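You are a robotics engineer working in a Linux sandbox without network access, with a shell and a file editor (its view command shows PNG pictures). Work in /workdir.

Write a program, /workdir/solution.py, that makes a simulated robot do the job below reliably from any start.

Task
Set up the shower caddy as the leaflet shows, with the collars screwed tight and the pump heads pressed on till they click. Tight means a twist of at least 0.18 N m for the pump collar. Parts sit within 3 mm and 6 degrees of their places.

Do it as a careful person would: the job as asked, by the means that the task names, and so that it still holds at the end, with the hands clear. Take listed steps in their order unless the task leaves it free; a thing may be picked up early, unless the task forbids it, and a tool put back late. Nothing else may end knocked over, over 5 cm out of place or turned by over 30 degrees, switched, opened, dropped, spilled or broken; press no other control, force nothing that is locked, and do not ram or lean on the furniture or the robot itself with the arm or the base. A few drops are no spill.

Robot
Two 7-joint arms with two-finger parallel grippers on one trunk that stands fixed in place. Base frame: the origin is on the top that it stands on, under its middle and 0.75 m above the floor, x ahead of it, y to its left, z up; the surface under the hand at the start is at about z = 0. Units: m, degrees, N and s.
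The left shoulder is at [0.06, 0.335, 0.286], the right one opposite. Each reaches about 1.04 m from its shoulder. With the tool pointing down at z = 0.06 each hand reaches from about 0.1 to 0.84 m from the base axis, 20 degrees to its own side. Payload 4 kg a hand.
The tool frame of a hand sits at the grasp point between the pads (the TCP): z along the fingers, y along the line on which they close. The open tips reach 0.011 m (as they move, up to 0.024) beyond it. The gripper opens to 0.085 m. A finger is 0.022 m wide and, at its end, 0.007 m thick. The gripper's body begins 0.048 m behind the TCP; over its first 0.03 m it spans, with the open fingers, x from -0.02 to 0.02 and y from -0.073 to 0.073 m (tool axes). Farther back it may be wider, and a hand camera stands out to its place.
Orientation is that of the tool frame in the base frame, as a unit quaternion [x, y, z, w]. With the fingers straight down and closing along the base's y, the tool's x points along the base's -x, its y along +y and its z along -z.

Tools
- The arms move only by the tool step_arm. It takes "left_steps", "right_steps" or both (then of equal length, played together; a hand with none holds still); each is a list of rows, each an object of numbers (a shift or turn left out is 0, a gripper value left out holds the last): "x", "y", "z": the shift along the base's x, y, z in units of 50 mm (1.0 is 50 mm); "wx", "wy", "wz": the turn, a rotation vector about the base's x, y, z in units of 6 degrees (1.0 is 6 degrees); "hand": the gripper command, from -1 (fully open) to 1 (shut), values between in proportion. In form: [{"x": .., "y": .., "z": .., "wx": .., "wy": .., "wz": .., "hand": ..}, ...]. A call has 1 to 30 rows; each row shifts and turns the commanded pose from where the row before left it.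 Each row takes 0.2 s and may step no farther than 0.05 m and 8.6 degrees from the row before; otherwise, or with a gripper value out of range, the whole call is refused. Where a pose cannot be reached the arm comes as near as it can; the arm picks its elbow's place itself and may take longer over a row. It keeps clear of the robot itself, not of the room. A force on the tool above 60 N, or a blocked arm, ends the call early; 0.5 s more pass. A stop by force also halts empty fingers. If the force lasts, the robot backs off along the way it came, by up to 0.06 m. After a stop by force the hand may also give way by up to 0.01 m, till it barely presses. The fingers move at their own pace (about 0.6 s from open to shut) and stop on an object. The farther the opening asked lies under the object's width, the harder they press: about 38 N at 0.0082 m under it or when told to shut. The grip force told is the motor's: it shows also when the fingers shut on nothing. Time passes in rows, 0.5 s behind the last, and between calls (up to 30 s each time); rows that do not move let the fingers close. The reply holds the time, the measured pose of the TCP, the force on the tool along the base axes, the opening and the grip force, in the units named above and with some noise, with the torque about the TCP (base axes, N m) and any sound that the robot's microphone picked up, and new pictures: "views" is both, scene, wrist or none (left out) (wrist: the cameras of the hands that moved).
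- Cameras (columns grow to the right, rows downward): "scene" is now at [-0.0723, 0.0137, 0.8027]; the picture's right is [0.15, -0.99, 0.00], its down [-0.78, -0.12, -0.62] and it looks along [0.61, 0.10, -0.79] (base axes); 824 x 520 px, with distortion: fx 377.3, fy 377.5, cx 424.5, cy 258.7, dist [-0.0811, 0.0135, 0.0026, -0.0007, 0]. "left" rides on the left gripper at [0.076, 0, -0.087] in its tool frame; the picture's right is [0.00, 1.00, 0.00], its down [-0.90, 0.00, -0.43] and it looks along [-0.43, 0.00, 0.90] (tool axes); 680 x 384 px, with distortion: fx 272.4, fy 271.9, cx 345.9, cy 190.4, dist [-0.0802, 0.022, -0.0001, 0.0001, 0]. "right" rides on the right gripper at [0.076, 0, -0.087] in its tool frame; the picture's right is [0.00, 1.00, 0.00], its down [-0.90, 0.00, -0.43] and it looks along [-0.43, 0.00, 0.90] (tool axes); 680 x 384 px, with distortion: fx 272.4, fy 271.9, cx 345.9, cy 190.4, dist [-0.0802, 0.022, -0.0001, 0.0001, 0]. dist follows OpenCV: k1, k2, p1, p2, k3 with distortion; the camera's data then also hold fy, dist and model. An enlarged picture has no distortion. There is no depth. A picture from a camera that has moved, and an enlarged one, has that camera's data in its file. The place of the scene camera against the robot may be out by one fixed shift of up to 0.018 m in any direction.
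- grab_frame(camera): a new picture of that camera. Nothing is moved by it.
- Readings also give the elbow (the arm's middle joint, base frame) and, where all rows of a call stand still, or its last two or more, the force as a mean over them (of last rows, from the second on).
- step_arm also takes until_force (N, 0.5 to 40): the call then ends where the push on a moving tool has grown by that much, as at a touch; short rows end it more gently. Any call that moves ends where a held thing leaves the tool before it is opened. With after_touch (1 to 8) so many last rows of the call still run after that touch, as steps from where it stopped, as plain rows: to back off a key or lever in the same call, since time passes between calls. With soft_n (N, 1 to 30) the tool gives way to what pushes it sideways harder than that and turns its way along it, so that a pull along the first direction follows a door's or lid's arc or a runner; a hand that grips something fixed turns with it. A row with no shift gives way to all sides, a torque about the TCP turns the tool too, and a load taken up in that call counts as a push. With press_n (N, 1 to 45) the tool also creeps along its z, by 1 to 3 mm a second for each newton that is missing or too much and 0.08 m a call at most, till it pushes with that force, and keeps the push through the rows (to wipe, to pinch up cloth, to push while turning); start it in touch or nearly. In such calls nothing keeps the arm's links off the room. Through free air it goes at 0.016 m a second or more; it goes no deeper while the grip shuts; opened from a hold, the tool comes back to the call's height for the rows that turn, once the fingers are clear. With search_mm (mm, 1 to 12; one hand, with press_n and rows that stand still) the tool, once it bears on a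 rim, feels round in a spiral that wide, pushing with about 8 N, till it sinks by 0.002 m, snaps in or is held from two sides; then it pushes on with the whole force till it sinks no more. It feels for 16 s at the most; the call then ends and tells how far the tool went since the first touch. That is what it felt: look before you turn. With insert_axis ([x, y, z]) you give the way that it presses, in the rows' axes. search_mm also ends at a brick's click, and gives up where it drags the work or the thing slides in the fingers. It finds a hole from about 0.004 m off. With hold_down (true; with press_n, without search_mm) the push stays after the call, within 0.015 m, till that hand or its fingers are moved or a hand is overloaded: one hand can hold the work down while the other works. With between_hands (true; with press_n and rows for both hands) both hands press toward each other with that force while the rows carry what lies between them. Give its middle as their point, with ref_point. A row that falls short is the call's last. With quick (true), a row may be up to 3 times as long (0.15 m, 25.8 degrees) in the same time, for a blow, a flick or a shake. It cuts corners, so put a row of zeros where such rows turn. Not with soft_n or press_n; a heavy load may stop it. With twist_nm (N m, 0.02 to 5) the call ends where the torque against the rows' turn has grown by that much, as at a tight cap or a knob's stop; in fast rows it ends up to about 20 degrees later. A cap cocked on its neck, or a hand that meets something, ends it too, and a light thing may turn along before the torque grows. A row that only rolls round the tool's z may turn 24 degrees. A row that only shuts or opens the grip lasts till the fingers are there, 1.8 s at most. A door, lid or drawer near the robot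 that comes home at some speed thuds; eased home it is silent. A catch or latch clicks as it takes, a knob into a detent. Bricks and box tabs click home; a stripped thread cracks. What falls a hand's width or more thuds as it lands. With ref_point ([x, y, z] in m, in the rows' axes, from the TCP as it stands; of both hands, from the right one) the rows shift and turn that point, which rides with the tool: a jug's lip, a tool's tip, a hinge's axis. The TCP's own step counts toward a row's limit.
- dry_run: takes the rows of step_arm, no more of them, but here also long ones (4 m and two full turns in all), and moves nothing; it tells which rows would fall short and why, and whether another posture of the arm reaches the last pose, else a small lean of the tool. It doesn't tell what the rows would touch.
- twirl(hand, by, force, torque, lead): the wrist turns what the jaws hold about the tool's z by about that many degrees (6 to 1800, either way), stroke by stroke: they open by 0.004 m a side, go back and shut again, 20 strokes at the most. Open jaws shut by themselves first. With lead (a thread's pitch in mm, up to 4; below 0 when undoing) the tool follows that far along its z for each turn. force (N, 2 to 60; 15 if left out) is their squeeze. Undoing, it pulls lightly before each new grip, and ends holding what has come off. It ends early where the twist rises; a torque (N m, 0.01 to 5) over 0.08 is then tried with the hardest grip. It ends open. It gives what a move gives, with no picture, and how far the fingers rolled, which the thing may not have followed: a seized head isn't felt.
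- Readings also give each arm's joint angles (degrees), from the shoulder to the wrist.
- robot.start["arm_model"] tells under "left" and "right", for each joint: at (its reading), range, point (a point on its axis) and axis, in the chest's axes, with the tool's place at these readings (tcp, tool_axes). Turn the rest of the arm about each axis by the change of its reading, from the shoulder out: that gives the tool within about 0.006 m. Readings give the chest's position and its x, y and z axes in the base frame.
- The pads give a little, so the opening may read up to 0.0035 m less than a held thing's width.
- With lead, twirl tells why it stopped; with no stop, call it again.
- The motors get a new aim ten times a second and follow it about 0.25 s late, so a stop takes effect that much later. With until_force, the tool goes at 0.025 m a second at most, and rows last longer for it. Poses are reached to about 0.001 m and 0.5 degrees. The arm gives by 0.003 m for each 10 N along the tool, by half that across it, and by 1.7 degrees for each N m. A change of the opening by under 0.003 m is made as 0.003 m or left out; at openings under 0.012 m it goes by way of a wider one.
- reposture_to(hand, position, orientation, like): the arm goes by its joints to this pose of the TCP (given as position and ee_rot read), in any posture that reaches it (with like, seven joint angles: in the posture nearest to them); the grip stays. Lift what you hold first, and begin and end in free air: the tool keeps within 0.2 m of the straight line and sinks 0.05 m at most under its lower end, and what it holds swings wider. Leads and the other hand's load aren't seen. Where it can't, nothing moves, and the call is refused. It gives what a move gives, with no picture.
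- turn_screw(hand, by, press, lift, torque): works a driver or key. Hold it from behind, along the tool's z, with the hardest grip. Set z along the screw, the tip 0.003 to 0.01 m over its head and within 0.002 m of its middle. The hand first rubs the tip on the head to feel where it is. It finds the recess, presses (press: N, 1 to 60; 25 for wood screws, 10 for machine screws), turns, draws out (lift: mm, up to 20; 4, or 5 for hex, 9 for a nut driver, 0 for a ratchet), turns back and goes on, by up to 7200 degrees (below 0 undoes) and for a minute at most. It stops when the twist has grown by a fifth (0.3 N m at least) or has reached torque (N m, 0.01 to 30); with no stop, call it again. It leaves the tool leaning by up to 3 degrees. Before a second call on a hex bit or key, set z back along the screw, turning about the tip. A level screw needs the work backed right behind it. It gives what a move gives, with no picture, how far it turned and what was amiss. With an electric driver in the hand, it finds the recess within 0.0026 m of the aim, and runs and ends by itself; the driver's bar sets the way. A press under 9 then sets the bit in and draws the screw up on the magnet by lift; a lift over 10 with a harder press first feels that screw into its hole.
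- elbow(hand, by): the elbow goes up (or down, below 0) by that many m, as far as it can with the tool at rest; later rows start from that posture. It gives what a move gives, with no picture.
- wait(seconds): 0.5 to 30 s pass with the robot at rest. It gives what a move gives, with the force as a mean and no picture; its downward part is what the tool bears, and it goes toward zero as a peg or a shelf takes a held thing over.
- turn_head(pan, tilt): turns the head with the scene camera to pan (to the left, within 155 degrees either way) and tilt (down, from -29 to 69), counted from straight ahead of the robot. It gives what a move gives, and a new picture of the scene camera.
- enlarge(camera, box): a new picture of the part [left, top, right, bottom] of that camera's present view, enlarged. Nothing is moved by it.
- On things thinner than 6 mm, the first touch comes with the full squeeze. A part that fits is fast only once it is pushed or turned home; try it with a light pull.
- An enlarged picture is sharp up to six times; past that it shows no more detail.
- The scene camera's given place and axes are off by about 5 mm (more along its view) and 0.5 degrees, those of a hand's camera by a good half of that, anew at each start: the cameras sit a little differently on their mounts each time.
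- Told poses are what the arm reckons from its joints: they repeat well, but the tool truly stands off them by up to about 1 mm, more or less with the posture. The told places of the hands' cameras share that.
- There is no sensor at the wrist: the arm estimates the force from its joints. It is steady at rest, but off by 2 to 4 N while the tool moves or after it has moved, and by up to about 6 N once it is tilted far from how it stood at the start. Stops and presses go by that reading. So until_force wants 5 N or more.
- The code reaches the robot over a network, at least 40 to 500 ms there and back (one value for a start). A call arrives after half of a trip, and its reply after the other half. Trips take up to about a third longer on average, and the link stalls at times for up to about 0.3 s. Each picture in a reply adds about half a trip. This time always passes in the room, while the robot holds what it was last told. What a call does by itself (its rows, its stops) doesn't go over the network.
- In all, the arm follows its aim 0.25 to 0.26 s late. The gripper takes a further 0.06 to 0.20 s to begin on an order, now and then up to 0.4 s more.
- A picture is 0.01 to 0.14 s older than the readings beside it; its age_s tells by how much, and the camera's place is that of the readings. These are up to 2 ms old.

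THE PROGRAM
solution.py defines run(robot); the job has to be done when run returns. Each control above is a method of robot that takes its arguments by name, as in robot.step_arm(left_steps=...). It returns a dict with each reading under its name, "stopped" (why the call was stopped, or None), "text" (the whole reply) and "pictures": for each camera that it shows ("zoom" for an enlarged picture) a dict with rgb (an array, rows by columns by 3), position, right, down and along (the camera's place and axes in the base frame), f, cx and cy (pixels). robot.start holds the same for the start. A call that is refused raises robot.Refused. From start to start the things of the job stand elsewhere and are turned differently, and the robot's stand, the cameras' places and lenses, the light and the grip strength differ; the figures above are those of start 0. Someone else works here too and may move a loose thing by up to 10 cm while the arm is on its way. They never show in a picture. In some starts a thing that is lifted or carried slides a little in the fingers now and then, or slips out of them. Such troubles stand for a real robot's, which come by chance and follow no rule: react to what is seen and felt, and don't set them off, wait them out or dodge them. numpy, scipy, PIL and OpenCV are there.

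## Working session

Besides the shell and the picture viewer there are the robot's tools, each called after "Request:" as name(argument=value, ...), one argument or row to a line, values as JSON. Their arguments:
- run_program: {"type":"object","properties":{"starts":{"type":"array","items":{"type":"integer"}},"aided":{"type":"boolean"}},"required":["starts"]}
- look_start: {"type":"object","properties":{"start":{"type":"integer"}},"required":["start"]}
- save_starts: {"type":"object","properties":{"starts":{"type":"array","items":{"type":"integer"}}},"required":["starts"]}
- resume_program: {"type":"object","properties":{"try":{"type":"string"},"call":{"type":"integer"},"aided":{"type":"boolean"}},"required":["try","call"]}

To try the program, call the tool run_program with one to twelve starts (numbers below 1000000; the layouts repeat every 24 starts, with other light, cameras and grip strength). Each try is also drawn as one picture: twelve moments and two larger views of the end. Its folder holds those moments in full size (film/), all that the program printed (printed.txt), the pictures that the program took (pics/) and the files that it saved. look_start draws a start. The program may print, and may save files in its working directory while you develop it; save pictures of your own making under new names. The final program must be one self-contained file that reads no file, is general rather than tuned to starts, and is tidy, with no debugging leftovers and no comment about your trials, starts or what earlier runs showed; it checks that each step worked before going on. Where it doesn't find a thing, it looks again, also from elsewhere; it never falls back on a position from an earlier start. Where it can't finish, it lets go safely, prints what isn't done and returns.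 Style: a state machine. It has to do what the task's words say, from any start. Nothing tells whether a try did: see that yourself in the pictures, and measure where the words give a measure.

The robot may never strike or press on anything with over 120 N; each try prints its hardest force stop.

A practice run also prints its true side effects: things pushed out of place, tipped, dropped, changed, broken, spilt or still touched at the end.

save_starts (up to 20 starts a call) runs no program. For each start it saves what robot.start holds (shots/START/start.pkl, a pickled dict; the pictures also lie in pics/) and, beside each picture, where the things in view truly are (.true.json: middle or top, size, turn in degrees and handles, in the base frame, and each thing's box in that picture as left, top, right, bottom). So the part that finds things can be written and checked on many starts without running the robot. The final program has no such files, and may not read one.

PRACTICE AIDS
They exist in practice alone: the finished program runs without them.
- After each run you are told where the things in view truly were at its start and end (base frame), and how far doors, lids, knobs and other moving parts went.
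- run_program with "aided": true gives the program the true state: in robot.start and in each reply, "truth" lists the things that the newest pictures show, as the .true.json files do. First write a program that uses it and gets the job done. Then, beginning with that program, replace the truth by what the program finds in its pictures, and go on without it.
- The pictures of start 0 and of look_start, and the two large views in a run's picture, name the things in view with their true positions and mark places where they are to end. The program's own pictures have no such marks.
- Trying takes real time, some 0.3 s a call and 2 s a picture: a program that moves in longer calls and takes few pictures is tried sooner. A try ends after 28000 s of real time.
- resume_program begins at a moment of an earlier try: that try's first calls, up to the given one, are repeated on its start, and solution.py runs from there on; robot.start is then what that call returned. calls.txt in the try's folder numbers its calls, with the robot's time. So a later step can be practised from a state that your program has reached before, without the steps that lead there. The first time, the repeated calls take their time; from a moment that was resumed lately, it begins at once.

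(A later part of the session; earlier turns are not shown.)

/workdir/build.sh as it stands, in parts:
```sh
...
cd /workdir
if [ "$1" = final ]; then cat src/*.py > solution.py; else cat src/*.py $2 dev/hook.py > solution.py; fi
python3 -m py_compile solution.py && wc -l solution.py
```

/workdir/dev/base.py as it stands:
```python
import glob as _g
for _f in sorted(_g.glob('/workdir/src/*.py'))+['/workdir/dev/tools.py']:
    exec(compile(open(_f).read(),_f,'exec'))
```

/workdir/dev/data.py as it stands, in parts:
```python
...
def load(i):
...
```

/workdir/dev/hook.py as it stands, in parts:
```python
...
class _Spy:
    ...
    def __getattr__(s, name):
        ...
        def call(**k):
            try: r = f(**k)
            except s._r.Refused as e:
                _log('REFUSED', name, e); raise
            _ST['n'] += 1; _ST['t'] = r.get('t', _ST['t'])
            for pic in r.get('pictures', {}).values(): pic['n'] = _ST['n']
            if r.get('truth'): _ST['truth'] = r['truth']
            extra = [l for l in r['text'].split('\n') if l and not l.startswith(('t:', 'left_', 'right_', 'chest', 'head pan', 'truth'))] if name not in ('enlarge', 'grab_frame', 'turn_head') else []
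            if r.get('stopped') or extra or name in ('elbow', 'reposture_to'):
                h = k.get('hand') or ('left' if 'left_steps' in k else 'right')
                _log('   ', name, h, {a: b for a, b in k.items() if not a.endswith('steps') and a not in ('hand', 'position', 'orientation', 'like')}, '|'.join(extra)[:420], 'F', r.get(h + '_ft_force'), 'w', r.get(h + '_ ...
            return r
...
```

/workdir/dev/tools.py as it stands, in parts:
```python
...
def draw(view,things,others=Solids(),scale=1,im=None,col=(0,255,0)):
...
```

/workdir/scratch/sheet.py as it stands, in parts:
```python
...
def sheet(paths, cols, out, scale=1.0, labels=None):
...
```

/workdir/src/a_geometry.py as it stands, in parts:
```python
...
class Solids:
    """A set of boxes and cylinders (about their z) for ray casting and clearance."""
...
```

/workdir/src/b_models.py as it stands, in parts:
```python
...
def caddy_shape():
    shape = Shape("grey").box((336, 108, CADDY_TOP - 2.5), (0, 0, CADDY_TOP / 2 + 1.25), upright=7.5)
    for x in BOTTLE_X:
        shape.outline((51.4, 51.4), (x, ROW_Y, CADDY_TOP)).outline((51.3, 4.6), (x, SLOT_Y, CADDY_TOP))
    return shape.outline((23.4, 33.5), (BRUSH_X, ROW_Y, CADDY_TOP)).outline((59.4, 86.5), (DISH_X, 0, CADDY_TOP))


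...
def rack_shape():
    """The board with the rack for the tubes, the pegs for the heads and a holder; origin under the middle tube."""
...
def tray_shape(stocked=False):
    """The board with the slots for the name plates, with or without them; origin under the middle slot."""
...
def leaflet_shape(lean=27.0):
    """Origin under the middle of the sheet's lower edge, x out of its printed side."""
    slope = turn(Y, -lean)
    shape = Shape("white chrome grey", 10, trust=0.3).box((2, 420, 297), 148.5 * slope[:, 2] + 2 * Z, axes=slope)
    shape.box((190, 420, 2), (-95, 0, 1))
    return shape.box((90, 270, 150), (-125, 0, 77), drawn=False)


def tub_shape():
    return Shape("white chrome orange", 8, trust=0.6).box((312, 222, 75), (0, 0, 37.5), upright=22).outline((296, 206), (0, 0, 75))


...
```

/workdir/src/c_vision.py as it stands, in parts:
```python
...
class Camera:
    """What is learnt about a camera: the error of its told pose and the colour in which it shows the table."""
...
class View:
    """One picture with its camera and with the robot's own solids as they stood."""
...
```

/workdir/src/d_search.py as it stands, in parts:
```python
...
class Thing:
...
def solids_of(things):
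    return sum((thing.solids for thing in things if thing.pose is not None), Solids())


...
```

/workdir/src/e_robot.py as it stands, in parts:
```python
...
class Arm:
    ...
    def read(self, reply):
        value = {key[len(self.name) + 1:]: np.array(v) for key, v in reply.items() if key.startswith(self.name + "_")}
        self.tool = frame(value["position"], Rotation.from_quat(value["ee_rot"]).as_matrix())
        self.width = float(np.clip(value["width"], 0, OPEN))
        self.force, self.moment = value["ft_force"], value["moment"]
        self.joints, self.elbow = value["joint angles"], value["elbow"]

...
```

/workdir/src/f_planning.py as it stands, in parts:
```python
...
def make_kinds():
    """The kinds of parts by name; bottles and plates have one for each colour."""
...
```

```bash
cd /workdir && cut -c1-260 runs/013_start22/log.txt | head -150
```

```text
[0 0s] STATE survey
[1 2s]     step_arm left {} left joints allow a turn about the tool's z of: [70.0, -330.0] F [0.1, -0.3, 0.4] w 0.0853
[2 4s]     step_arm right {} right joints allow a turn about the tool's z of: [350.0, -50.0] F [0.5, 0.1, 0.1] w 0.0853
[3 11s]     reposture_to left {}  F [1.7, 0.4, 0.2] w 0.0853
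[4 18s]     reposture_to right {}  F [0.9, 2.0, 0.8] w 0.0853
[6 24s]     step_arm left {} left joints allow a turn about the tool's z of: [200.0, -190.0] F [-0.3, 1.2, 0.3] w 0.0853
[7 24s]   look [0.52, -0.11, 0.03] #7 eye [0.51, -0.08, 0.51] 4s
[8 27s]     step_arm left {} left joints allow a turn about the tool's z of: [170.0, -170.0] F [0.5, 1.4, 1.0] w 0.0853
[9 27s]   look [0.52, 0.3, 0.03] #9 eye [0.51, 0.27, 0.51] 3s
[10 30s]     step_arm left {} left joints allow a turn about the tool's z of: [250.0, -170.0] F [0.8, -0.3, -0.3] w 0.0853
[11 30s]   look [0.52, 0.3, 0.03] #11 eye [0.56, 0.55, 0.43] 3s
[12 34s]     step_arm left {} left joints allow a turn about the tool's z of: [170.0, -210.0] F [2.0, 0.5, 0.4] w 0.0853
[13 34s]   look [0.52, 0.3, 0.03] #13 eye [0.56, 0.04, 0.43] 4s
[14 38s]     step_arm left {} left joints allow a turn about the tool's z of: [150.0, -200.0] F [1.4, -1.3, 0.6] w 0.0853
[15 40s]     step_arm right {} right joints allow a turn about the tool's z of: [200.0, -160.0] F [-0.8, 0.6, -0.4] w 0.0853
[16 40s]   look [0.52, -0.11, 0.03] #16 eye [0.55, -0.28, 0.48] 4s
[17 42s]     step_arm right {} right joints allow a turn about the tool's z of: [200.0, -190.0] F [-0.5, 0.0, -0.8] w 0.0853
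[18 42s]   look [0.49, -0.36, 0.03] #18 eye [0.58, -0.2, 0.48] 2s
[19 47s]     step_arm right {} right joints allow a turn about the tool's z of: [160.0, -210.0] F [0.4, 0.7, -0.4] w 0.0853
[20 47s]   look [0.49, -0.36, 0.03] #20 eye [0.45, -0.61, 0.43] 4s
[21 52s]     step_arm right {} right joints allow a turn about the tool's z of: [120.0, -240.0] F [0.1, 0.9, -0.6] w 0.0853
[22 52s]   look [0.49, -0.36, 0.03] #22 eye [0.29, -0.19, 0.43] 4s
[23 58s]     elbow right {'by': 0.03607656221767774}  F [-0.2, 0.8, -0.6] w 0.0853
[24 61s]     step_arm right {} right joints allow a turn about the tool's z of: [250.0, -140.0] F [-0.2, 1.5, -0.4] w 0.0853
[25 61s]   look [0.5, -0.13, 0.02] #25 eye [0.53, -0.18, 0.33] 7s
[26 66s]     step_arm right {} right joints allow a turn about the tool's z of: [360.0, -70.0] F [0.8, 0.1, 0.3] w 0.0853
[27 66s]   look [0.5, -0.13, 0.02] #27 eye [0.37, -0.02, 0.29] 5s
[28 73s]     step_arm right {} right joints allow a turn about the tool's z of: [160.0, -230.0] F [-0.2, 0.8, 0.0] w 0.0853
[29 74s]     step_arm right {} right joints allow a turn about the tool's z of: [160.0, -240.0] F [-0.2, 0.5, -0.4] w 0.0853
[30 74s]   look [0.5, -0.13, 0.02] #30 eye [0.47, -0.3, 0.29] 7s
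[31 77s]     step_arm right {} right joints allow a turn about the tool's z of: [250.0, -150.0] F [-0.5, 0.9, 0.3] w 0.0853
[32 81s]     reposture_to right {}  F [0.3, 0.8, -0.4] w 0.0853
[33 85s]     step_arm left {} left joints allow a turn about the tool's z of: [240.0, -150.0] F [0.7, -0.9, 1.3] w 0.0853
[34 85s]   look [0.5, -0.13, 0.02] #34 eye [0.63, -0.02, 0.28] 8s
[35 90s]     step_arm left {} left joints allow a turn about the tool's z of: [140.0, -290.0] F [-0.1, 0.8, -0.5] w 0.0853
[36 90s]   look [0.5, -0.13, 0.02] #36 eye [0.34, -0.19, 0.29] 5s
[37 97s]     step_arm left {} left joints allow a turn about the tool's z of: [330.0, -60.0] F [1.2, -1.8, 2.2] w 0.0853
[38 98s]     step_arm left {} left joints allow a turn about the tool's z of: [340.0, -50.0] F [0.8, -1.3, 2.2] w 0.0853
[39 98s]   look [0.5, -0.13, 0.02] #39 eye [0.53, 0.04, 0.28] 7s
[39 98s]   fixture caddy [501.0, -129.2, -0.1] y-161.7 t0.0  TRUE[0.0, -0.8, -1.2] t0
[39 98s]   fixture rack [404.0, 270.9, -0.0] y0.1 t0.0 
[39 98s]   fixture tray [460.4, -374.9, -0.1] y-3.5 t0.0 
[39 98s]   fixture leaflet [283.6, 32.4, 0.0] y2.0 t0.0 
[39 98s]   fixture tub [151.7, -549.4, 0.0] y-176.5 t0.0 
[39 98s]   mount [1.8, 2.3, 2.9] [0.32, 0.1, 0.17]
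[39 98s]   mount [-0.5, -2.0, 6.8] [-0.11, -0.19, 0.22]
[39 98s]   mount [4.9, 3.5, 0.4] [-0.65, 1.07, -0.26]
[39 98s]   note teal bottle [369.3, -373.4, 10.9] y-77.2 t0.0 p0.58 c0.67 s2.90 TRUE[0.7, -0.6, 0.9] t0
[39 98s]   note purple bottle [390.0, -295.9, 10.9] y-3.5 t0.0 p0.64 c0.69 s3.23 TRUE[0.0, -0.1, 0.9] t0
[39 98s]   note orange bottle [401.2, -467.5, 10.9] y76.7 t0.0 p0.71 c0.62 s2.68 TRUE[0.8, -0.5, 0.9] t0
[39 98s]   note dish [545.5, -455.2, 11.8] y-93.6 t0.0 p0.71 c0.66 s4.15 TRUE[0.5, -0.8, 0.2] t0
[39 98s]   note grid [550.3, -375.4, 11.7] y86.4 t0.0 p0.65 c0.73 s3.53 TRUE[0.7, -0.6, 0.8] t0
[39 98s]   note brush [610.2, 354.1, 9.4] y59.9 t0.0 p0.56 c0.34 s1.77 TRUE[0.8, -1.1, 0.6] t0
[39 98s]   note soap [555.0, -301.3, 10.5] y86.5 t0.0 p0.56 c0.86 s4.10 TRUE[-0.0, 0.3, 1.5] t0
[39 98s]   note collar [463.2, 315.4, 10.0] y-59.6 t0.0 p0.46 c0.94 s3.58
[39 98s]   note collar [625.0, 223.1, 10.0] y49.5 t0.0 p0.41 c0.92 s3.37 TRUE[-0.0, -1.1, -0.3] t0
[39 98s]   note collar [296.9, 211.1, 16.4] y-90.6 t70.9 p0.35 c0.63 s1.30
[39 98s] == teal bottle arm right cost 0.6 lean 0 open 0.066 from [369.3, -373.4, 10.9] y12.8 t0.0 real 94s
[40 109s]     step_arm left {} left joints allow a turn about the tool's z of: [160.0, -200.0] F [0.4, 0.0, 0.6] w 0.0853
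[41 112s]     step_arm right {} right joints allow a turn about the tool's z of: [280.0, -240.0] F [-0.1, -0.1, 1.9] w 0.0665
[42 112s]   sight teal bottle #42 d[-0.2, 0.0, 0.3] r[0.3, -0.2, -0.4] p0.77 c0.81 e0.64 s0.66 TRUE[1.1, -0.4, 0.6] t0
[43 113s]     step_arm right {} right joints allow a turn about the tool's z of: [280.0, -240.0] F [0.3, 0.3, 1.6] w 0.0665
[44 114s]     step_arm right {} right joints allow a turn about the tool's z of: [280.0, -240.0] F [0.3, 0.0, 1.6] w 0.066
[45 115s]     step_arm right {} right joints allow a turn about the tool's z of: [280.0, -240.0] F [0.6, 0.6, 1.5] w 0.0665
[45 115s]   settle err [0.3, 0.3, 0.5] [-0.31, -0.23, 0.24] q[-14.0, 12.0, -6.0, 122.0, 1.0, 46.0, 20.0]
[46 119s]     step_arm right {'until_force': 8} right joints allow a turn about the tool's z of: [270.0, -230.0] F [1.0, 1.6, 0.8] w 0.066
[46 119s]   feel met=False tool [367.8, -374.3, 93.1] y12.2 t179.4 part  F[1.0, 1.6, 0.8]
[47 121s]     step_arm right {} right joints allow a turn about the tool's z of: [270.0, -230.0] F [0.9, 1.4, 0.7] w 0.05
[47 121s]   grip 0 w=0.05
[48 123s]     step_arm right {} right joints allow a turn about the tool's z of: [280.0, -240.0] F [1.6, 0.2, -1.1] w 0.05
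[49 128s]     step_arm right {} right joints allow a turn about the tool's z of: [190.0, -210.0] F [-0.8, -0.3, 1.4] w 0.05
[50 128s]   sight teal bottle #50 d[0.2, 0.1, 1.4] r[-0.7, 0.2, 0.2] p0.84 c0.77 e0.58 s0.63 TRUE[0.5, 0.0, -0.9] t1
[50 128s]   sight caddy #50 d[-0.3, -0.1, -0.2] r[-0.0, 0.0, 0.0] p0.76 c0.00 e0.00 s0.00 TRUE[0.3, -0.7, -0.9] t0
[51 129s]     step_arm right {} right joints allow a turn about the tool's z of: [200.0, -210.0] F [-0.4, 0.6, 0.4] w 0.05
[52 130s]     step_arm right {} right joints allow a turn about the tool's z of: [200.0, -210.0] F [-0.7, 0.7, -0.1] w 0.05
[53 131s]     step_arm right {} right joints allow a turn about the tool's z of: [200.0, -210.0] F [-0.6, 0.3, -0.4] w 0.05
[53 131s]   settle err [-0.3, -0.4, 1.1] [-0.0, -0.04, -0.21] q[17.0, 51.0, -10.0, 64.0, 8.0, 66.0, -8.0]
[54 136s]     step_arm right {'until_force': 6} right joints allow a turn about the tool's z of: [200.0, -210.0]|stopped in row 18 (right hand): the force on the tool changed by as much as was asked; the commanded pose now lies on the row's line, as far along 
[54 136s]   feel met=True tool [626.7, -104.0, 88.9] y18.3 t179.4 part [627.1, -103.1, 7.9] y18.5 t0.1 F[-0.5, -0.3, 1.5]
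[55 137s]     step_arm right {} right joints allow a turn about the tool's z of: [200.0, -210.0] F [-0.3, 0.0, 0.6] w 0.066
[55 137s]   grip 0.066 w=0.066
[56 139s]     step_arm right {} right joints allow a turn about the tool's z of: [190.0, -210.0] F [0.1, -0.2, -0.3] w 0.066
[57 139s]   sight teal bottle #57 d[0.2, 0.5, 0.1] r[0.2, -0.1, 0.0] p0.80 c0.78 e0.61 s0.57 TRUE[0.8, -0.1, -0.3] t0
[57 139s] == purple bottle arm right cost 0.1 lean 0 open 0.066 from [390.0, -295.9, 10.9] y-3.5 t0.0 real 138s
[58 142s]     step_arm right {} right joints allow a turn about the tool's z of: [250.0, -270.0] F [0.7, 1.0, 0.4] w 0.066
[59 142s]   sight purple bottle #59 d[-0.3, 0.5, 0.2] r[0.0, -0.1, 0.2] p0.74 c0.79 e0.62 s0.70 TRUE[0.4, -0.6, 0.7] t0
[60 144s]     step_arm right {} right joints allow a turn about the tool's z of: [250.0, -270.0] F [1.0, 0.6, 0.1] w 0.066
[61 145s]     step_arm right {} right joints allow a turn about the tool's z of: [250.0, -270.0] F [1.1, 1.0, 0.4] w 0.066
[62 146s]     step_arm right {} right joints allow a turn about the tool's z of: [250.0, -270.0] F [1.1, 0.9, 0.4] w 0.066
[62 146s]   settle err [0.2, -0.4, -0.3] [-0.18, 0.11, 0.15] q[1.0, 14.0, -6.0, 119.0, 2.0, 46.0, -11.0]
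[63 150s]     step_arm right {'until_force': 8} right joints allow a turn about the tool's z of: [240.0, -260.0] F [0.1, 1.5, 1.9] w 0.066
[63 150s]   feel met=False tool [388.9, -295.6, 92.2] y-3.4 t179.7 part  F[0.1, 1.5, 1.9]
[64 152s]     step_arm right {} right joints allow a turn about the tool's z of: [240.0, -260.0] F [0.2, 1.4, 1.9] w 0.05
[64 152s]   grip 0 w=0.05
[65 154s]     step_arm right {} right joints allow a turn about the tool's z of: [250.0, -260.0] F [0.8, 0.0, -0.4] w 0.05
[66 157s]     step_arm right {} right joints allow a turn about the tool's z of: [210.0, -220.0] F [0.2, 0.9, 0.5] w 0.05
[67 157s]   sight purple bottle #67 d[1.0, 0.4, 1.2] r[-0.5, -0.1, 0.0] p0.77 c0.65 e0.50 s0.60 TRUE[0.7, -0.1, -0.6] t1
[67 157s]   sight caddy #67 d[0.2, 0.1, -0.2] r[0.0, 0.0, -0.0] p0.84 c0.29 e0.50 s0.19 TRUE[0.1, -0.8, -1.1] t0
[68 158s]     step_arm right {} right joints allow a turn about the tool's z of: [210.0, -220.0] F [0.3, 1.4, 0.3] w 0.05
[69 159s]     step_arm right {} right joints allow a turn about the tool's z of: [210.0, -220.0] F [0.2, 0.7, -0.3] w 0.05
[70 160s]     step_arm right {} right joints allow a turn about the tool's z of: [210.0, -220.0] F [0.6, 1.1, 0.2] w 0.05
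[70 160s]   settle err [-0.1, -0.9, 0.7] [0.16, 0.02, -0.27] q[16.0, 41.0, -10.0, 83.0, 8.0, 56.0, -9.0]
[71 164s]     step_arm right {'until_force': 6} right joints allow a turn about the tool's z of: [210.0, -220.0]|stopped in row 18 (right hand): the force on the tool changed by as much as was asked; the commanded pose now lies on the row's line, as far along 
[71 164s]   feel met=True tool [555.0, -127.5, 88.8] y18.5 t179.8 part [555.9, -126.8, 7.6] y18.6 t0.3 F[-0.6, -0.3, 2.8]
[72 166s]     step_arm right {} right joints allow a turn about the tool's z of: [210.0, -220.0] F [-0.2, 0.0, 2.3] w 0.066
[72 166s]   grip 0.066 w=0.066
[73 168s]     step_arm right {} right joints allow a turn about the tool's z of: [210.0, -220.0] F [0.9, -0.4, -0.3] w 0.066
[74 168s]   sight purple bottle #74 d[0.2, 0.2, 0.7] r[0.1, -0.0, 0.1] p0.74 c0.70 e0.57 s0.64 TRUE[-0.2, -0.3, -0.6] t0
[74 168s] == orange bottle arm right cost 0.1 lean 0 open 0.066 from [401.2, -467.5, 10.9] y-13.3 t0.0 real 171s
[75 171s]     step_arm right {} right joints allow a turn about the tool's z of: [260.0, -240.0] F [0.4, 2.1, 1.2] w 0.066
[76 171s]   sight orange bottle #76 d[0.0, 0.2, 0.3] r[-0.1, -0.2, -0.2] p0.76 c0.79 e0.59 s0.65 TRUE[1.0, -0.7, 0.5] t0
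[77 173s]     step_arm right {} right joints allow a turn about the tool's z of: [260.0, -240.0] F [0.7, 1.5, 0.8] w 0.066
[77 173s]   settle err [0.2, 0.1, -0.1] [-0.19, -0.29, -0.13] q[-21.0, 18.0, 2.0, 113.0, -1.0, 49.0, 9.0]
[78 177s]     step_arm right {'until_force': 8} right joints allow a turn about the tool's z of: [250.0, -230.0] F [0.0, 1.4, 0.9] w 0.066
[78 177s]   feel met=False tool [400.4, -467.1, 94.3] y-13.4 t179.7 part  F[0.0, 1.4, 0.9]
[79 179s]     step_arm right {} right joints allow a turn about the tool's z of: [250.0, -230.0] F [-0.3, 1.3, 0.5] w 0.05
[79 179s]   grip 0 w=0.05
[80 181s]     step_arm right {} right joints allow a turn about the tool's z of: [250.0, -240.0] F [0.9, 0.7, -0.9] w 0.05
[81 184s]     step_arm right {} right joints allow a turn about the tool's z of: [230.0, -240.0] F [0.5, 1.0, 0.4] w 0.05
[82 184s]   sight orange bottle #82 d[-2.2, -0.5, -3.5] r[-1.2, 3.0, 0.1] p0.80 c0.70 e0.55 s0.77 TRUE[-0.0, -0.0, -0.6] t3
[82 184s]   sight caddy #82 d[-0.0, -0.1, -0.1] r[0.0, 0.0, -0.0] p0.83 c0.29 e0.56 s0.22 TRUE[0.1, -0.6, -1.2] t0
[83 186s]     step_arm right {} right joints allow a turn about the tool's z of: [230.0, -240.0] F [-0.2, 1.4, 0.0] w 0.05
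[84 187s]     step_arm right {} right joints allow a turn about the tool's z of: [230.0, -240.0] F [-0.2, 1.0, -0.3] w 0.05
[85 188s]     step_arm right {} right joints allow a turn about the tool's z of: [230.0, -240.0] F [-0.4, 1.2, 0.0] w 0.05
[85 188s]   settle err [-0.1, 0.4, 0.8] [-0.13, 0.19, -0.02] q[16.0, 31.0, -9.0, 103.0, 7.0, 43.0, -11.0]
[86 188s]   sight orange bottle #86 d[-0.3, 0.0, -0.2] r[0.2, 0.0, 0.1] p0.80 c0.58 e0.55 s0.70 TRUE[0.4, -0.1, -0.3] t0
[86 188s]   sight caddy #86 d[-0.0, -0.0, -0.2] r[0.0, 0.0, 0.0] p0.84 c-0.02 e0.56 s0.10 TRUE[0.2, -0.6, -1.1] t0
[87 189s]     step_arm right {} right joints allow a turn about the tool's z of: [230.0, -240.0] F [-0.3, 0.9, -0.3] w 0.05
[88 190s]     step_arm right {} right joints allow a turn about the tool's z of: [230.0, -240.0] F [-0.3, 1.4, -0.3] w 0.05
[89 191s]     step_arm right {} right joints allow a turn about the tool's z of: [230.0, -240.0] F [-0.4, 1.3, 0.2] w 0.05
[89 191s]   settle err [0.0, -0.4, 0.6] [0.03, 0.11, -0.13] q[17.0, 31.0, -9.0, 103.0, 7.0, 44.0, -11.0]
[90 196s]     step_arm right {'until_force': 6} right joints allow a turn about the tool's z of: [230.0, -240.0]|stopped in row 18 (right hand): the force on the tool changed by as much as was asked; the commanded pose now lies on the row's line, as far along 
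[90 196s]   feel met=True tool [482.5, -151.4, 93.9] y18.2 t176.8 part [484.6, -150.4, 7.8] y18.4 t0.1 F[-0.7, 1.7, 2.2]
[91 197s]     step_arm right {} right joints allow a turn about the tool's z of: [230.0, -240.0] F [-0.5, 1.7, 1.7] w 0.066
[91 197s]   grip 0.066 w=0.066
[92 199s]     step_arm right {} right joints allow a turn about the tool's z of: [230.0, -240.0] F [0.4, 0.9, -0.9] w 0.066
[93 199s]   sight orange bottle #93 d[0.2, 0.3, -0.1] r[0.1, -0.0, 0.0] p0.77 c0.78 e0.60 s0.75 TRUE[0.2, 0.2, 0.0] t0
[93 199s] == tube arm right cost 0.1 lean 0 open 0.03 from [404.2, 195.8, 116.0] y60.1 t0.0 real 210s
[94 202s]     step_arm right {} right joints allow a turn about the tool's z of: [190.0, -190.0] F [-0.2, 0.0, 0.4] w 0.03
[95 202s]   sight tube #95 d[0.5, -0.7, 0.0] r[-0.2, 0.1, 0.0] p0.59 c0.64 e0.26 s0.54 TRUE[0.4, -0.1, 0.1] t0
[96 204s]     step_arm right {} right joints allow a turn about the tool's z of: [190.0, -190.0] F [-0.2, 0.1, -0.1] w 0.03
[97 205s]     step_arm right {} right joints allow a turn about the tool's z of: [190.0, -190.0] F [-0.1, 0.3, 0.5] w 0.03
[98 206s]     step_arm right {} right joints allow a turn about the tool's z of: [190.0, -190.0] F [0.7, 0.7, 0.5] w 0.03
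[98 206s]   settle err [0.2, 0.5, -0.0] [-0.19, -0.44, -0.06] q[50.0, 50.0, -19.0, 47.0, 14.0, 85.0, -3.0]
[99 210s]     step_arm right {'until_force': 8} right joints allow a turn about the tool's z of: [190.0, -200.0] F [0.5, 1.0, 1.1] w 0.03
[99 210s]   feel met=False tool [404.1, 195.1, 144.6] y60.2 t179.5 part  F[0.5, 1.0, 1.1]
[100 212s]     step_arm right {} right joints allow a turn about the tool's z of: [190.0, -200.0] F [0.3, 0.9, 1.3] w 0.014
[100 212s]   grip 0 w=0.014
[101 214s]     step_arm right {} right joints allow a turn about the tool's z of: [190.0, -190.0] F [0.1, 1.3, 0.1] w 0.014
[102 218s]     step_arm right {} right joints allow a turn about the tool's z of: [180.0, -200.0] F [0.6, 0.0, 1.4] w 0.014
```

View /workdir/runs/013_start22/film.png

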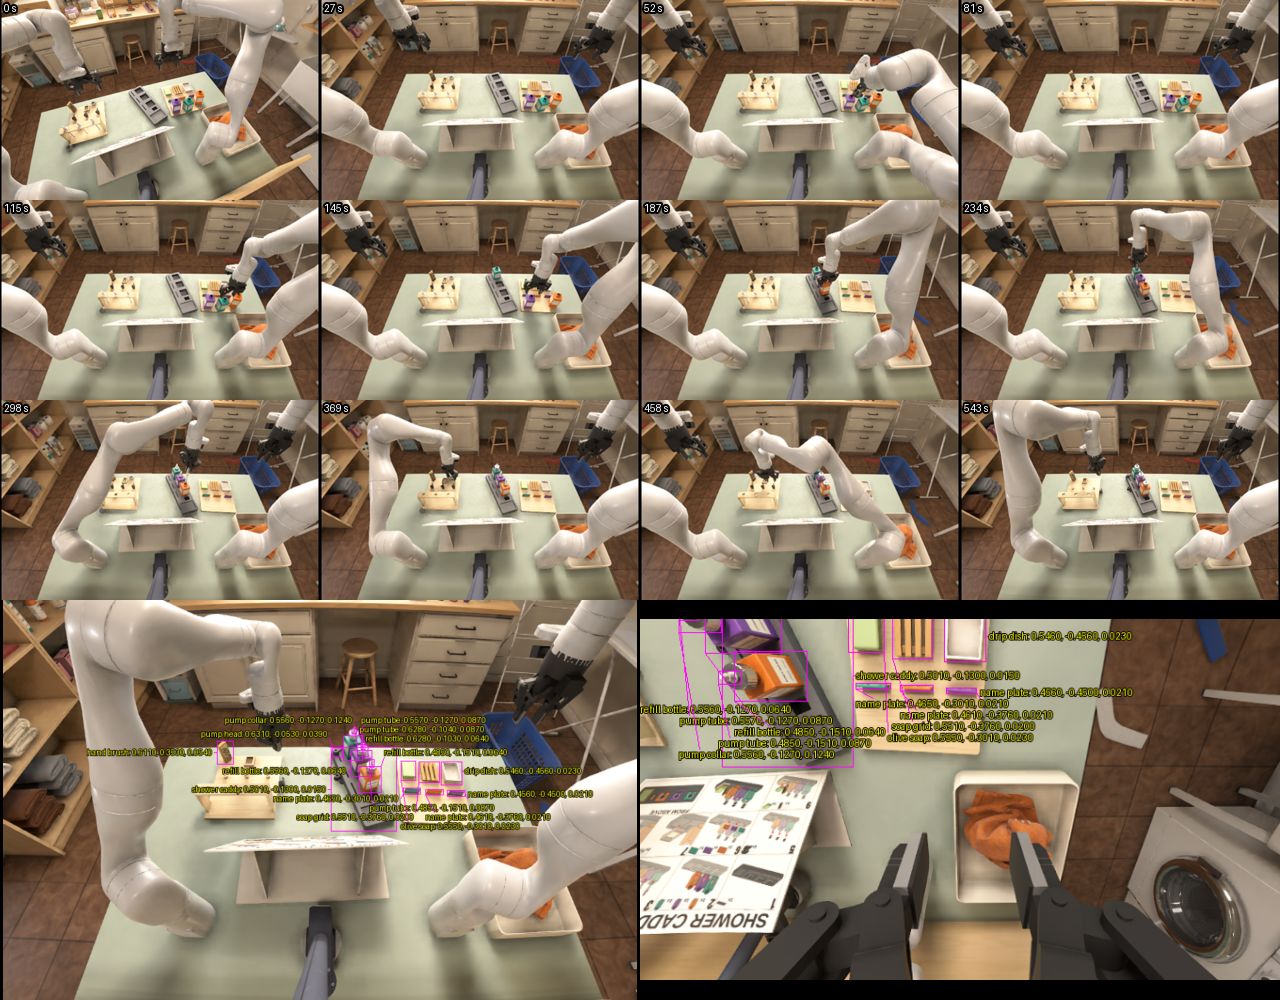

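```bash
cd /workdir && python3 - <<'EOF'
s=open('dev/hook.py').read()
s=s.replace("'head pan', 'truth'))]","'head pan', 'truth', 'left joints allow', 'right joints allow'))]").replace("'|'.join(extra)[:420]","'|'.join(extra).replace('the force on the tool changed by as much as was asked; the commanded pose now lies on the row\\'s line, as far along', 'FORCE')[:600]")
open('dev/hook.py','w').write(s)
EOF
sed -n '150,$p' runs/013_start22/log.txt | grep -v "step_arm [a-z]* {\(.until_force.: 8\)\?} [a-z]* joints allow a turn about the tool's z of: \[[-0-9., ]*\] F" | sed "s/[a-z]* joints allow a turn about the tool's z of: \[[-0-9., ]*\]//; s/the force on the tool changed.* F /FORCE F /" | grep -v "settle err\|grip 0.0\|met=False tool.*part  F" | cut -c1-200 | head -110
```

```text
[103 218s]   sight tube #103 d[0.9, 0.7, 0.5] r[0.2, -2.0, -0.0] p0.71 c0.12 e0.26 s0.50 TRUE[-1.2, -1.0, -1.5] t1
[103 218s]   sight teal bottle #103 d[0.2, 0.6, -0.1] r[0.0, -0.0, 0.1] p0.76 c0.74 e0.59 s0.68 TRUE[0.6, -0.1, -0.2] t0
[107 222s]   sight tube #107 d[-0.4, -0.4, -0.4] r[-0.1, 0.2, 0.0] p0.70 c0.03 e0.23 s0.74 TRUE[-0.8, -0.9, -1.1] t2
[107 222s]   sight teal bottle #107 d[-0.1, -0.1, -0.1] r[0.0, -0.0, 0.1] p0.78 c0.83 e0.52 s0.62 TRUE[0.6, 0.0, -0.1] t0
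[111 232s]     step_arm right {'until_force': 6}  F [0.1, 1.0, 2.4] w 0.014
[112 234s]     step_arm right {'until_force': 6} |stopped in row 7 (right hand): FORCE F [-0.4, 0.2, 1.8] w 0.014
[112 234s]   feel met=True tool [628.4, -102.5, 147.6] y18.5 t178.6 part [628.3, -102.3, 120.1] y18.5 t0.4 F[-0.4, 0.2, 1.8]
[115 237s]   sight tube #115 d[0.4, 0.9, 0.4] r[-0.1, 0.7, -0.0] p0.60 c0.67 e0.39 s0.66 TRUE[-0.4, -0.9, -1.4] t0
[115 237s] == tube arm right cost 0.2 lean 8 open 0.03 from [404.0, 270.8, 116.0] y60.1 t0.0 real 260s
[117 241s]   sight tube #117 d[1.1, -0.7, 0.0] r[-0.2, 0.1, -0.0] p0.61 c0.49 e0.29 s0.46 TRUE[-0.0, -0.0, 0.1] t0
[122 250s]   grip 0 w=0.014
[125 257s]   sight tube #125 d[-0.4, 0.2, 0.6] r[0.9, -2.0, 0.0] p0.66 c0.26 e0.21 s0.82 TRUE[-1.1, -1.0, -0.9] t1
[125 257s]   sight purple bottle #125 d[0.2, 0.7, -0.1] r[0.0, -0.0, 0.1] p0.74 c0.80 e0.55 s0.63 TRUE[-0.1, -0.7, -0.2] t0
[129 260s]   sight tube #129 d[-0.0, -0.1, 0.2] r[0.2, 0.2, -0.0] p0.63 c0.19 e0.13 s0.62 TRUE[-0.5, -0.4, -1.6] t2
[129 260s]   sight purple bottle #129 d[0.1, -0.1, -0.0] r[0.0, -0.0, 0.0] p0.72 c0.69 e0.59 s0.53 TRUE[-0.1, -0.7, -0.2] t0
[133 271s]     step_arm right {'until_force': 6}  F [0.5, 0.8, 1.7] w 0.014
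[134 272s]     step_arm right {'until_force': 6} |stopped in row 6 (right hand): FORCE F [0.2, 1.3, 1.4] w 0.014
[134 272s]   feel met=True tool [555.2, -126.0, 147.2] y18.5 t173.9 part [556.1, -125.7, 120.4] y18.4 t0.1 F[0.2, 1.3, 1.4]
[137 276s]   sight tube #137 d[0.5, 0.7, 0.8] r[-0.1, 0.6, 0.0] p0.64 c0.67 e0.42 s0.82 TRUE[-0.3, -0.3, -2.1] t0
[137 276s] == tube arm left cost 0.4 lean 0 open 0.03 from [403.9, 345.8, 116.0] y0.1 t0.0 real 308s
[140 282s]   sight tube #140 d[-0.5, -1.1, 0.0] r[0.2, 0.2, -0.0] p0.61 c0.69 e0.35 s0.79 TRUE[1.7, 0.2, 0.0] t0
[145 291s]   grip 0 w=0.014
[148 298s]   sight tube #148 d[-1.7, 0.4, -1.0] r[1.4, 0.9, -0.0] p0.66 c0.22 e0.28 s0.66 TRUE[3.1, -2.5, -0.7] t0
[148 298s]   sight orange bottle #148 d[-0.4, 0.6, 0.4] r[-0.0, -0.1, -0.4] p0.66 c0.53 e0.60 s0.51 TRUE[0.9, -0.2, -0.7] t0
[152 302s]   sight tube #152 d[-0.1, -0.1, -0.2] r[-0.1, -0.0, 0.0] p0.64 c0.25 e0.29 s0.71 TRUE[3.4, -2.1, -0.4] t2
[152 302s]   sight orange bottle #152 d[-0.2, 0.1, 0.4] r[-0.0, -0.1, -0.3] p0.66 c0.68 e0.61 s0.50 TRUE[1.1, -0.3, -0.7] t0
[156 312s]     step_arm left {'until_force': 6}  F [1.3, 0.6, 0.4] w 0.014
[157 314s]     step_arm left {'until_force': 6} |stopped in row 7 (left hand): FORCE F [1.3, 1.1, 1.6] w 0.014
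[157 314s]   feel met=True tool [485.3, -149.3, 148.2] y-42.7 t178.4 part [483.9, -149.7, 119.4] y-42.7 t0.1 F[1.3, 1.1, 1.6]
[160 318s]   sight tube #160 d[1.2, -1.1, 1.7] r[0.3, 0.3, -0.0] p0.60 c0.65 e0.39 s0.49 TRUE[1.0, -0.4, -2.0] t0
[160 318s] == collar arm left cost 1.2 lean 8 open 0.05 from [463.2, 315.4, 10.0] y0.4 t0.0 real 360s
[162 322s]   sight collar #162 d[-1.6, -1.8, 0.1] r[0.3, 0.1, 0.0] p0.50 c0.66 e0.36 s1.00
[167 331s]   grip 0 w=0.0335
[170 338s]   sight collar #170 d[0.8, 0.4, -0.3] r[-0.7, 0.2, -0.0] p0.58 c0.87 e0.31 s1.00
[170 338s]   sight tube #170 d[0.5, 0.9, 0.1] r[-0.0, 0.0, 0.0] p0.55 c0.14 e0.26 s0.55 TRUE[-0.9, -0.9, -0.4] t0
[174 347s]     step_arm left {'until_force': 6} |stopped in row 22 (left hand): FORCE F [1.7, -0.9, 0.7] w 0.0335
[174 347s]   feel met=True tool [627.0, -102.0, 143.3] y108.3 t172.3 part [628.6, -103.5, 118.0] y108.4 t0.3 F[1.7, -0.9, 0.7]
[177 350s]   sight collar #177 d[0.5, -1.3, -3.6] r[0.1, 0.1, -0.0] p0.66 c0.23 e0.33 s0.92
[179 353s]   look [0.63, 0.22, 0.02] #179 eye [0.61, 0.22, 0.26] 3s
[181 356s]   look [0.63, 0.22, 0.02] #181 eye [0.5, 0.33, 0.19] 3s
[181 356s]   note collar [625.7, 222.8, 8.7] y134.9 t2.0 p0.68 c0.94 s2.55 TRUE[-0.7, -0.5, 1.1] t0
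[181 356s] == collar arm left cost 0.6 lean 0 open 0.05 from [625.7, 222.8, 8.7] y-30.1 t2.0 real 411s
[183 363s]   sight collar #183 d[-3.3, 0.6, 0.0] r[-0.1, -0.1, -0.1] p0.66 c0.91 e0.45 s1.00 TRUE[2.6, -1.1, 1.1] t0
[186 370s]   grip 0 w=0.034
[189 376s]   sight collar #189 d[-0.5, -1.4, 0.5] r[-0.0, -0.1, -0.0] p0.62 c0.84 e0.31 s1.00 TRUE[3.0, -1.4, 0.4] t2
[189 376s]   sight tube #189 d[-1.3, 0.4, 0.1] r[-0.0, -0.0, 0.0] p0.60 c0.41 e0.32 s0.39 TRUE[1.2, -0.1, -0.5] t0
[193 385s]     step_arm left {'until_force': 6} |stopped in row 21 (left hand): FORCE F [0.7, 0.5, 1.5] w 0.034
[193 385s]   feel met=True tool [555.3, -124.8, 146.4] y-41.9 t179.7 part [554.7, -126.1, 119.3] y-41.9 t0.2 F[0.7, 0.5, 1.5]
[196 389s]   sight collar #196 d[-0.3, -0.2, -4.1] r[0.1, 0.3, 0.0] p0.60 c-0.09 e0.13 s0.92 TRUE[1.4, -0.8, -0.4] t0
[198 392s]   look [0.29, 0.21, 0.02] #198 eye [0.31, 0.08, 0.22] 3s
[200 396s]   look [0.29, 0.21, 0.02] #200 eye [0.41, 0.25, 0.22] 4s
[200 396s]   note collar [292.6, 214.8, 15.8] y127.2 t86.3 p0.41 c0.46 s0.94
[202 399s]   look [0.48, 0.27, 0.02] #202 eye [0.57, 0.43, 0.36] 3s
[202 399s]   note collar [351.7, 375.1, 5.8] y29.4 t22.5 p0.55 c0.90 s1.26
[204 402s]   look [0.35, 0.37, 0.01] #204 eye [0.41, 0.49, 0.21] 3s
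[206 406s]   look [0.35, 0.37, 0.01] #206 eye [0.37, 0.25, 0.22] 4s
[206 406s]   note collar [351.8, 374.1, 5.8] y-179.3 t22.5 p0.49 c0.94 s2.56
[206 406s] == collar arm right cost 1.5 lean 8 open 0.05 from [351.8, 374.1, 5.8] y133.1 t22.5 real 474s
[210 418s]   sight collar #210 d[0.8, 0.6, -0.1] r[0.1, 0.3, 1.0] p0.58 c0.92 e0.49 s1.00
[215 427s]   grip 0 w=0.034
[218 435s]   sight collar #218 d[0.2, 0.4, -1.5] r[1.7, -5.5, 0.0] p0.54 c-0.10 e0.10 s1.00
[218 435s]   sight tube #218 d[2.4, -0.9, 0.0] r[-0.0, 0.0, -0.0] p0.63 c0.56 e0.41 s0.23 TRUE[-0.4, -0.4, -0.4] t0
[222 439s]   sight collar #222 d[-0.3, 0.0, -0.3] r[-0.7, 1.6, 0.0] p0.55 c-0.10 e0.15 s1.00
[222 439s]   sight tube #222 d[0.2, 0.0, 0.1] r[0.0, 0.0, -0.0] p0.62 c0.46 e0.35 s0.37 TRUE[-0.6, -0.4, -0.4] t0
[226 442s]   sight collar #226 d[0.5, 0.0, -0.4] r[0.9, -1.9, -0.0] p0.52 c-0.10 e0.10 s1.00
[226 442s]   sight tube #226 d[0.3, -0.1, 0.0] r[-0.0, 0.0, 0.0] p0.64 c0.02 e0.38 s0.31 TRUE[-0.9, -0.3, -0.4] t0
[230 450s]     step_arm right {'until_force': 6} |stopped in row 18 (right hand): FORCE F [-0.3, 1.3, 0.8] w 0.034
[230 450s]   feel met=True tool [487.7, -150.5, 156.4] y17.5 t178.2 part [487.4, -150.1, 126.6] y17.5 t0.3 F[-0.3, 1.3, 0.8]
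[233 453s]   sight collar #233 d[-1.1, 0.1, -10.0] r[0.2, -0.9, -0.0] p0.54 c-0.09 e0.11 s0.92
[233 453s] == head arm right cost 0.6 lean 8 open 0.04 from [529.2, 196.1, 22.0] y0.1 t0.0 real 535s
[235 457s]   sight head #235 d[0.9, -0.6, -0.1] r[0.1, 0.1, -0.6] p0.65 c0.76 e0.59 s0.88 TRUE[-0.6, -0.4, 0.3] t0
[240 466s]   grip 0 w=0.0235
[243 473s]   sight head #243 d[0.2, -1.8, -2.8] r[-0.8, -0.9, 0.7] p0.72 c0.02 e0.34 s0.90 TRUE[-0.6, 1.1, 3.7] t0
[243 473s]   sight tube #243 d[-0.5, -0.6, 0.0] r[0.0, -0.0, 0.0] p0.66 c-0.29 e0.02 s0.07 TRUE[0.6, -1.3, -0.4] t0
[247 477s]   sight head #247 d[0.1, -0.3, -0.2] r[-0.3, -0.3, 0.2] p0.72 c0.04 e0.35 s0.93 TRUE[-0.3, 1.8, 3.4] t1
[247 477s]   sight tube #247 d[0.1, -0.4, 0.0] r[0.0, -0.0, 0.0] p0.68 c-0.15 e0.02 s0.06 TRUE[0.5, -0.9, -0.4] t0
[251 483s]     step_arm right {'until_force': 6} |stopped in row 10 (right hand): FORCE F [0.0, 1.0, 1.5] w 0.0235
[251 483s]   feel met=True tool [629.4, -102.9, 182.0] y107.5 t170.5 part [628.5, -102.8, 150.8] y108.5 t0.0 F[0.0, 1.0, 1.5]
[252 485s]     step_arm right {} |heard: thud F [0.1, 1.2, 0.9] w 0.04
[254 487s]   sight head #254 d[-0.4, 0.7, 0.1] r[-0.4, -0.2, -0.2] p0.23 c-0.44 e-0.02 s0.92
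[254 487s] == head arm left cost 0.9 lean 8 open 0.04 from [529.0, 271.1, 22.0] y0.1 t0.0 real 584s
[257 494s]   sight head #257 d[-1.0, -1.4, -0.1] r[0.0, -0.2, -1.2] p0.65 c0.63 e0.55 s0.96
[262 503s]   grip 0 w=0.0235
[265 510s]   sight head #265 d[1.0, -1.5, -1.2] r[-0.7, -0.5, 0.5] p0.70 c0.30 e0.39 s0.88
[265 510s]   sight tube #265 d[1.9, 0.7, 0.0] r[0.0, -0.0, -0.0] p0.53 c-0.23 e0.06 s0.08 TRUE[0.3, -1.7, -0.4] t0
[269 514s]   sight head #269 d[0.4, 0.0, -0.7] r[-0.4, -0.3, 0.7] p0.70 c0.14 e0.37 s0.95
[269 514s]   sight tube #269 d[0.6, -0.8, 0.1] r[0.0, -0.0, 0.0] p0.66 c-0.35 e0.08 s0.14 TRUE[-0.3, -0.9, -0.4] t0
[273 520s]     step_arm left {'until_force': 6} |stopped in row 10 (left hand): FORCE F [0.0, 0.2, 1.1] w 0.0235
[273 520s]   feel met=True tool [556.0, -124.3, 182.0] y107.3 t173.2 part [557.4, -126.7, 151.9] y108.5 t0.1 F[0.0, 0.2, 1.1]
[274 522s]     step_arm left {} |heard: thud F [-0.4, 0.2, 0.6] w 0.04
[276 524s]   sight head #276 d[0.4, 1.1, -4.2] r[-0.1, 0.1, -0.4] p0.19 c-0.49 e0.01 s0.93
[276 524s] == head arm left cost 0.6 lean 0 open 0.04 from [528.9, 346.1, 22.0] y0.1 t0.0 real 638s
[278 528s]   sight head #278 d[-0.5, -1.6, -0.0] r[0.1, 0.1, -0.7] p0.65 c0.77 e0.58 s0.93
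[283 538s]   grip 0 w=0.0235
[285 542s]     step_arm left {} |heard: thud|stopped in row 12 (left hand): the held thing left the tool; the commanded pose is now the measured one F [0.4, -0.7, 0.2] w 0.0
[285 542s] SETBACK in carry : the left arm was stopped: stopped in row 12 (left hand): the held thing left the tool; the commanded pose is now the measured one
[285 542s] Traceback (most recent call last):
  File "solution.py", line 2003, in run
    try: _run(_Spy(robot))
         ~~~~^^^^^^^^^^^^^
  File "solution.py", line 1930, in run
    state = state()
  File "solution.py", line 1995, in g
    try: return f(s)
                ~^^^
  File "solution.py", line 1876, in carry
    if not self.world.travel(arm, raised(self.seat() @ self.turned @ inverse(arm.hold), self.step.entry), tries=200):
           ~~~~~~~~~~~~~~~~~^^^^^^^^^^^^^^^^^^^^^^^^^^^^^^^^^^^^^^^^^^^^^^^^^^^^^^^^^^^^^^^^^^^^^^^^^^^^^^^^^^^^^^^^
  File "solution.py", line 1638, in travel
    arm.follow(route.poses, opening)
```

```bash
cd /workdir && export OMP_NUM_THREADS=1; ls runs/013_start22/pics | tail -4; cat > dev/replay.py <<'EOF'
exec(open('/workdir/dev/base.py').read())
import time,os
KINDS=make_kinds()
SH={k:v.shape for k,v in KINDS.items()}; SH.update(caddy=caddy_shape(),rack=rack_shape(),tray=tray_shape(),leaflet=leaflet_shape(),tub=tub_shape())
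class Run:
    def __init__(s,name):
        s.dir=glob.glob(f'/workdir/runs/{name}*')[0] if not os.path.isdir('/workdir/runs/'+name) else '/workdir/runs/'+name
        s.R=pickle.load(open(s.dir+'/rec.pkl','rb')); s.V={r[1]:r for r in s.R if r[0]=='view'}; s.cams={}
    def view(s,n):
        r=s.V[n]; f=[p for p in glob.glob(f'{s.dir}/pics/{n:03d}_*.png')][0]
        cam=s.cams.setdefault(r[8],Camera(r[6],r[7]))
        if r[7] is not None: cam.table=r[7]
        v=View({**r[2],'rgb':cv2.imread(f)[...,::-1]},cam,Solids(r[3],r[4],r[5])); v.n=n; v.truth=r[9]
        if cam.table is None: cam.table=[q[7] for q in s.V.values() if q[8]==r[8]][-1]
        return v
    def sights(s,n): return [r for r in s.R if r[0]=='sight' and r[1]==n]
    def state(s,n): return [r for r in s.R if r[0]=='state' and r[1]<=n][-1]
def things(L): return [Thing(n,SH[n],None,p,True) for n,p in L if p is not None]
def overlay(run,n):
    v=run.view(n); im=v.rgb[...,::-1].copy()
    for r in run.sights(n): draw(v,[(SH[r[2]],r[4])],solids_of(things(r[5])),im=im)
    return im
def show(ims,labels,cols=3,w=520):
    sheet([cv2.resize(i,None,fx=min(w/i.shape[1],w*0.72/i.shape[0]),fy=min(w/i.shape[1],w*0.72/i.shape[0]),interpolation=cv2.INTER_AREA) for i in ims],cols,'/workdir/scratch/o.png',1,labels)
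if __name__=='__main__' and 'replay' in sys.argv[0]:
    ims=[];lab=[]
    for a in sys.argv[1:]:
        if '_' in a: run=Run(a)
        else: ims.append(overlay(run,int(a))); lab.append(a)
    show(ims,lab,3 if len(ims)>4 else 2,520 if len(ims)>4 else 680); print('ok')
EOF
python3 dev/replay.py 013_start22 148 170 177 189 196 218 233 243 265
```

```text
317_zoom.json
317_zoom.png
319_zoom.json
319_zoom.pngTraceback (most recent call last):
  File "/workdir/dev/replay.py", line 29, in <module>
    else: ims.append(overlay(run,int(a))); lab.append(a)
                     ~~~~~~~^^^^^^^^^^^^
  File "/workdir/dev/replay.py", line 20, in overlay
    v=run.view(n); im=v.rgb[...,::-1].copy()
  File "/workdir/dev/replay.py", line 10, in view
    r=s.V[n]; f=[p for p in glob.glob(f'{s.dir}/pics/{n:03d}_*.png')][0]
                ~~~~~~~~~~~~~~~~~~~~~~~~~~~~~~~~~~~~~~~~~~~~~~~~~~~~~^^^
IndexError: list index out of range
```

```bash
cd /workdir && export OMP_NUM_THREADS=1; python3 - <<'EOF'
s=open('dev/replay.py').read()
s=s.replace("f=[p for p in glob.glob(f'{s.dir}/pics/{n:03d}_*.png')][0]","f=s.files[sorted(s.V).index(n)]").replace("s.cams={}","s.cams={}\n        s.files=sorted((p for p in glob.glob(s.dir+'/pics/*.png') if not os.path.basename(p).startswith('000')),key=lambda p:int(os.path.basename(p).split('_')[0]))")
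open('dev/replay.py','w').write(s)
EOF
python3 dev/replay.py 013_start22 148 170 177 189 196 218 233 243 265
```

```text
ok
```

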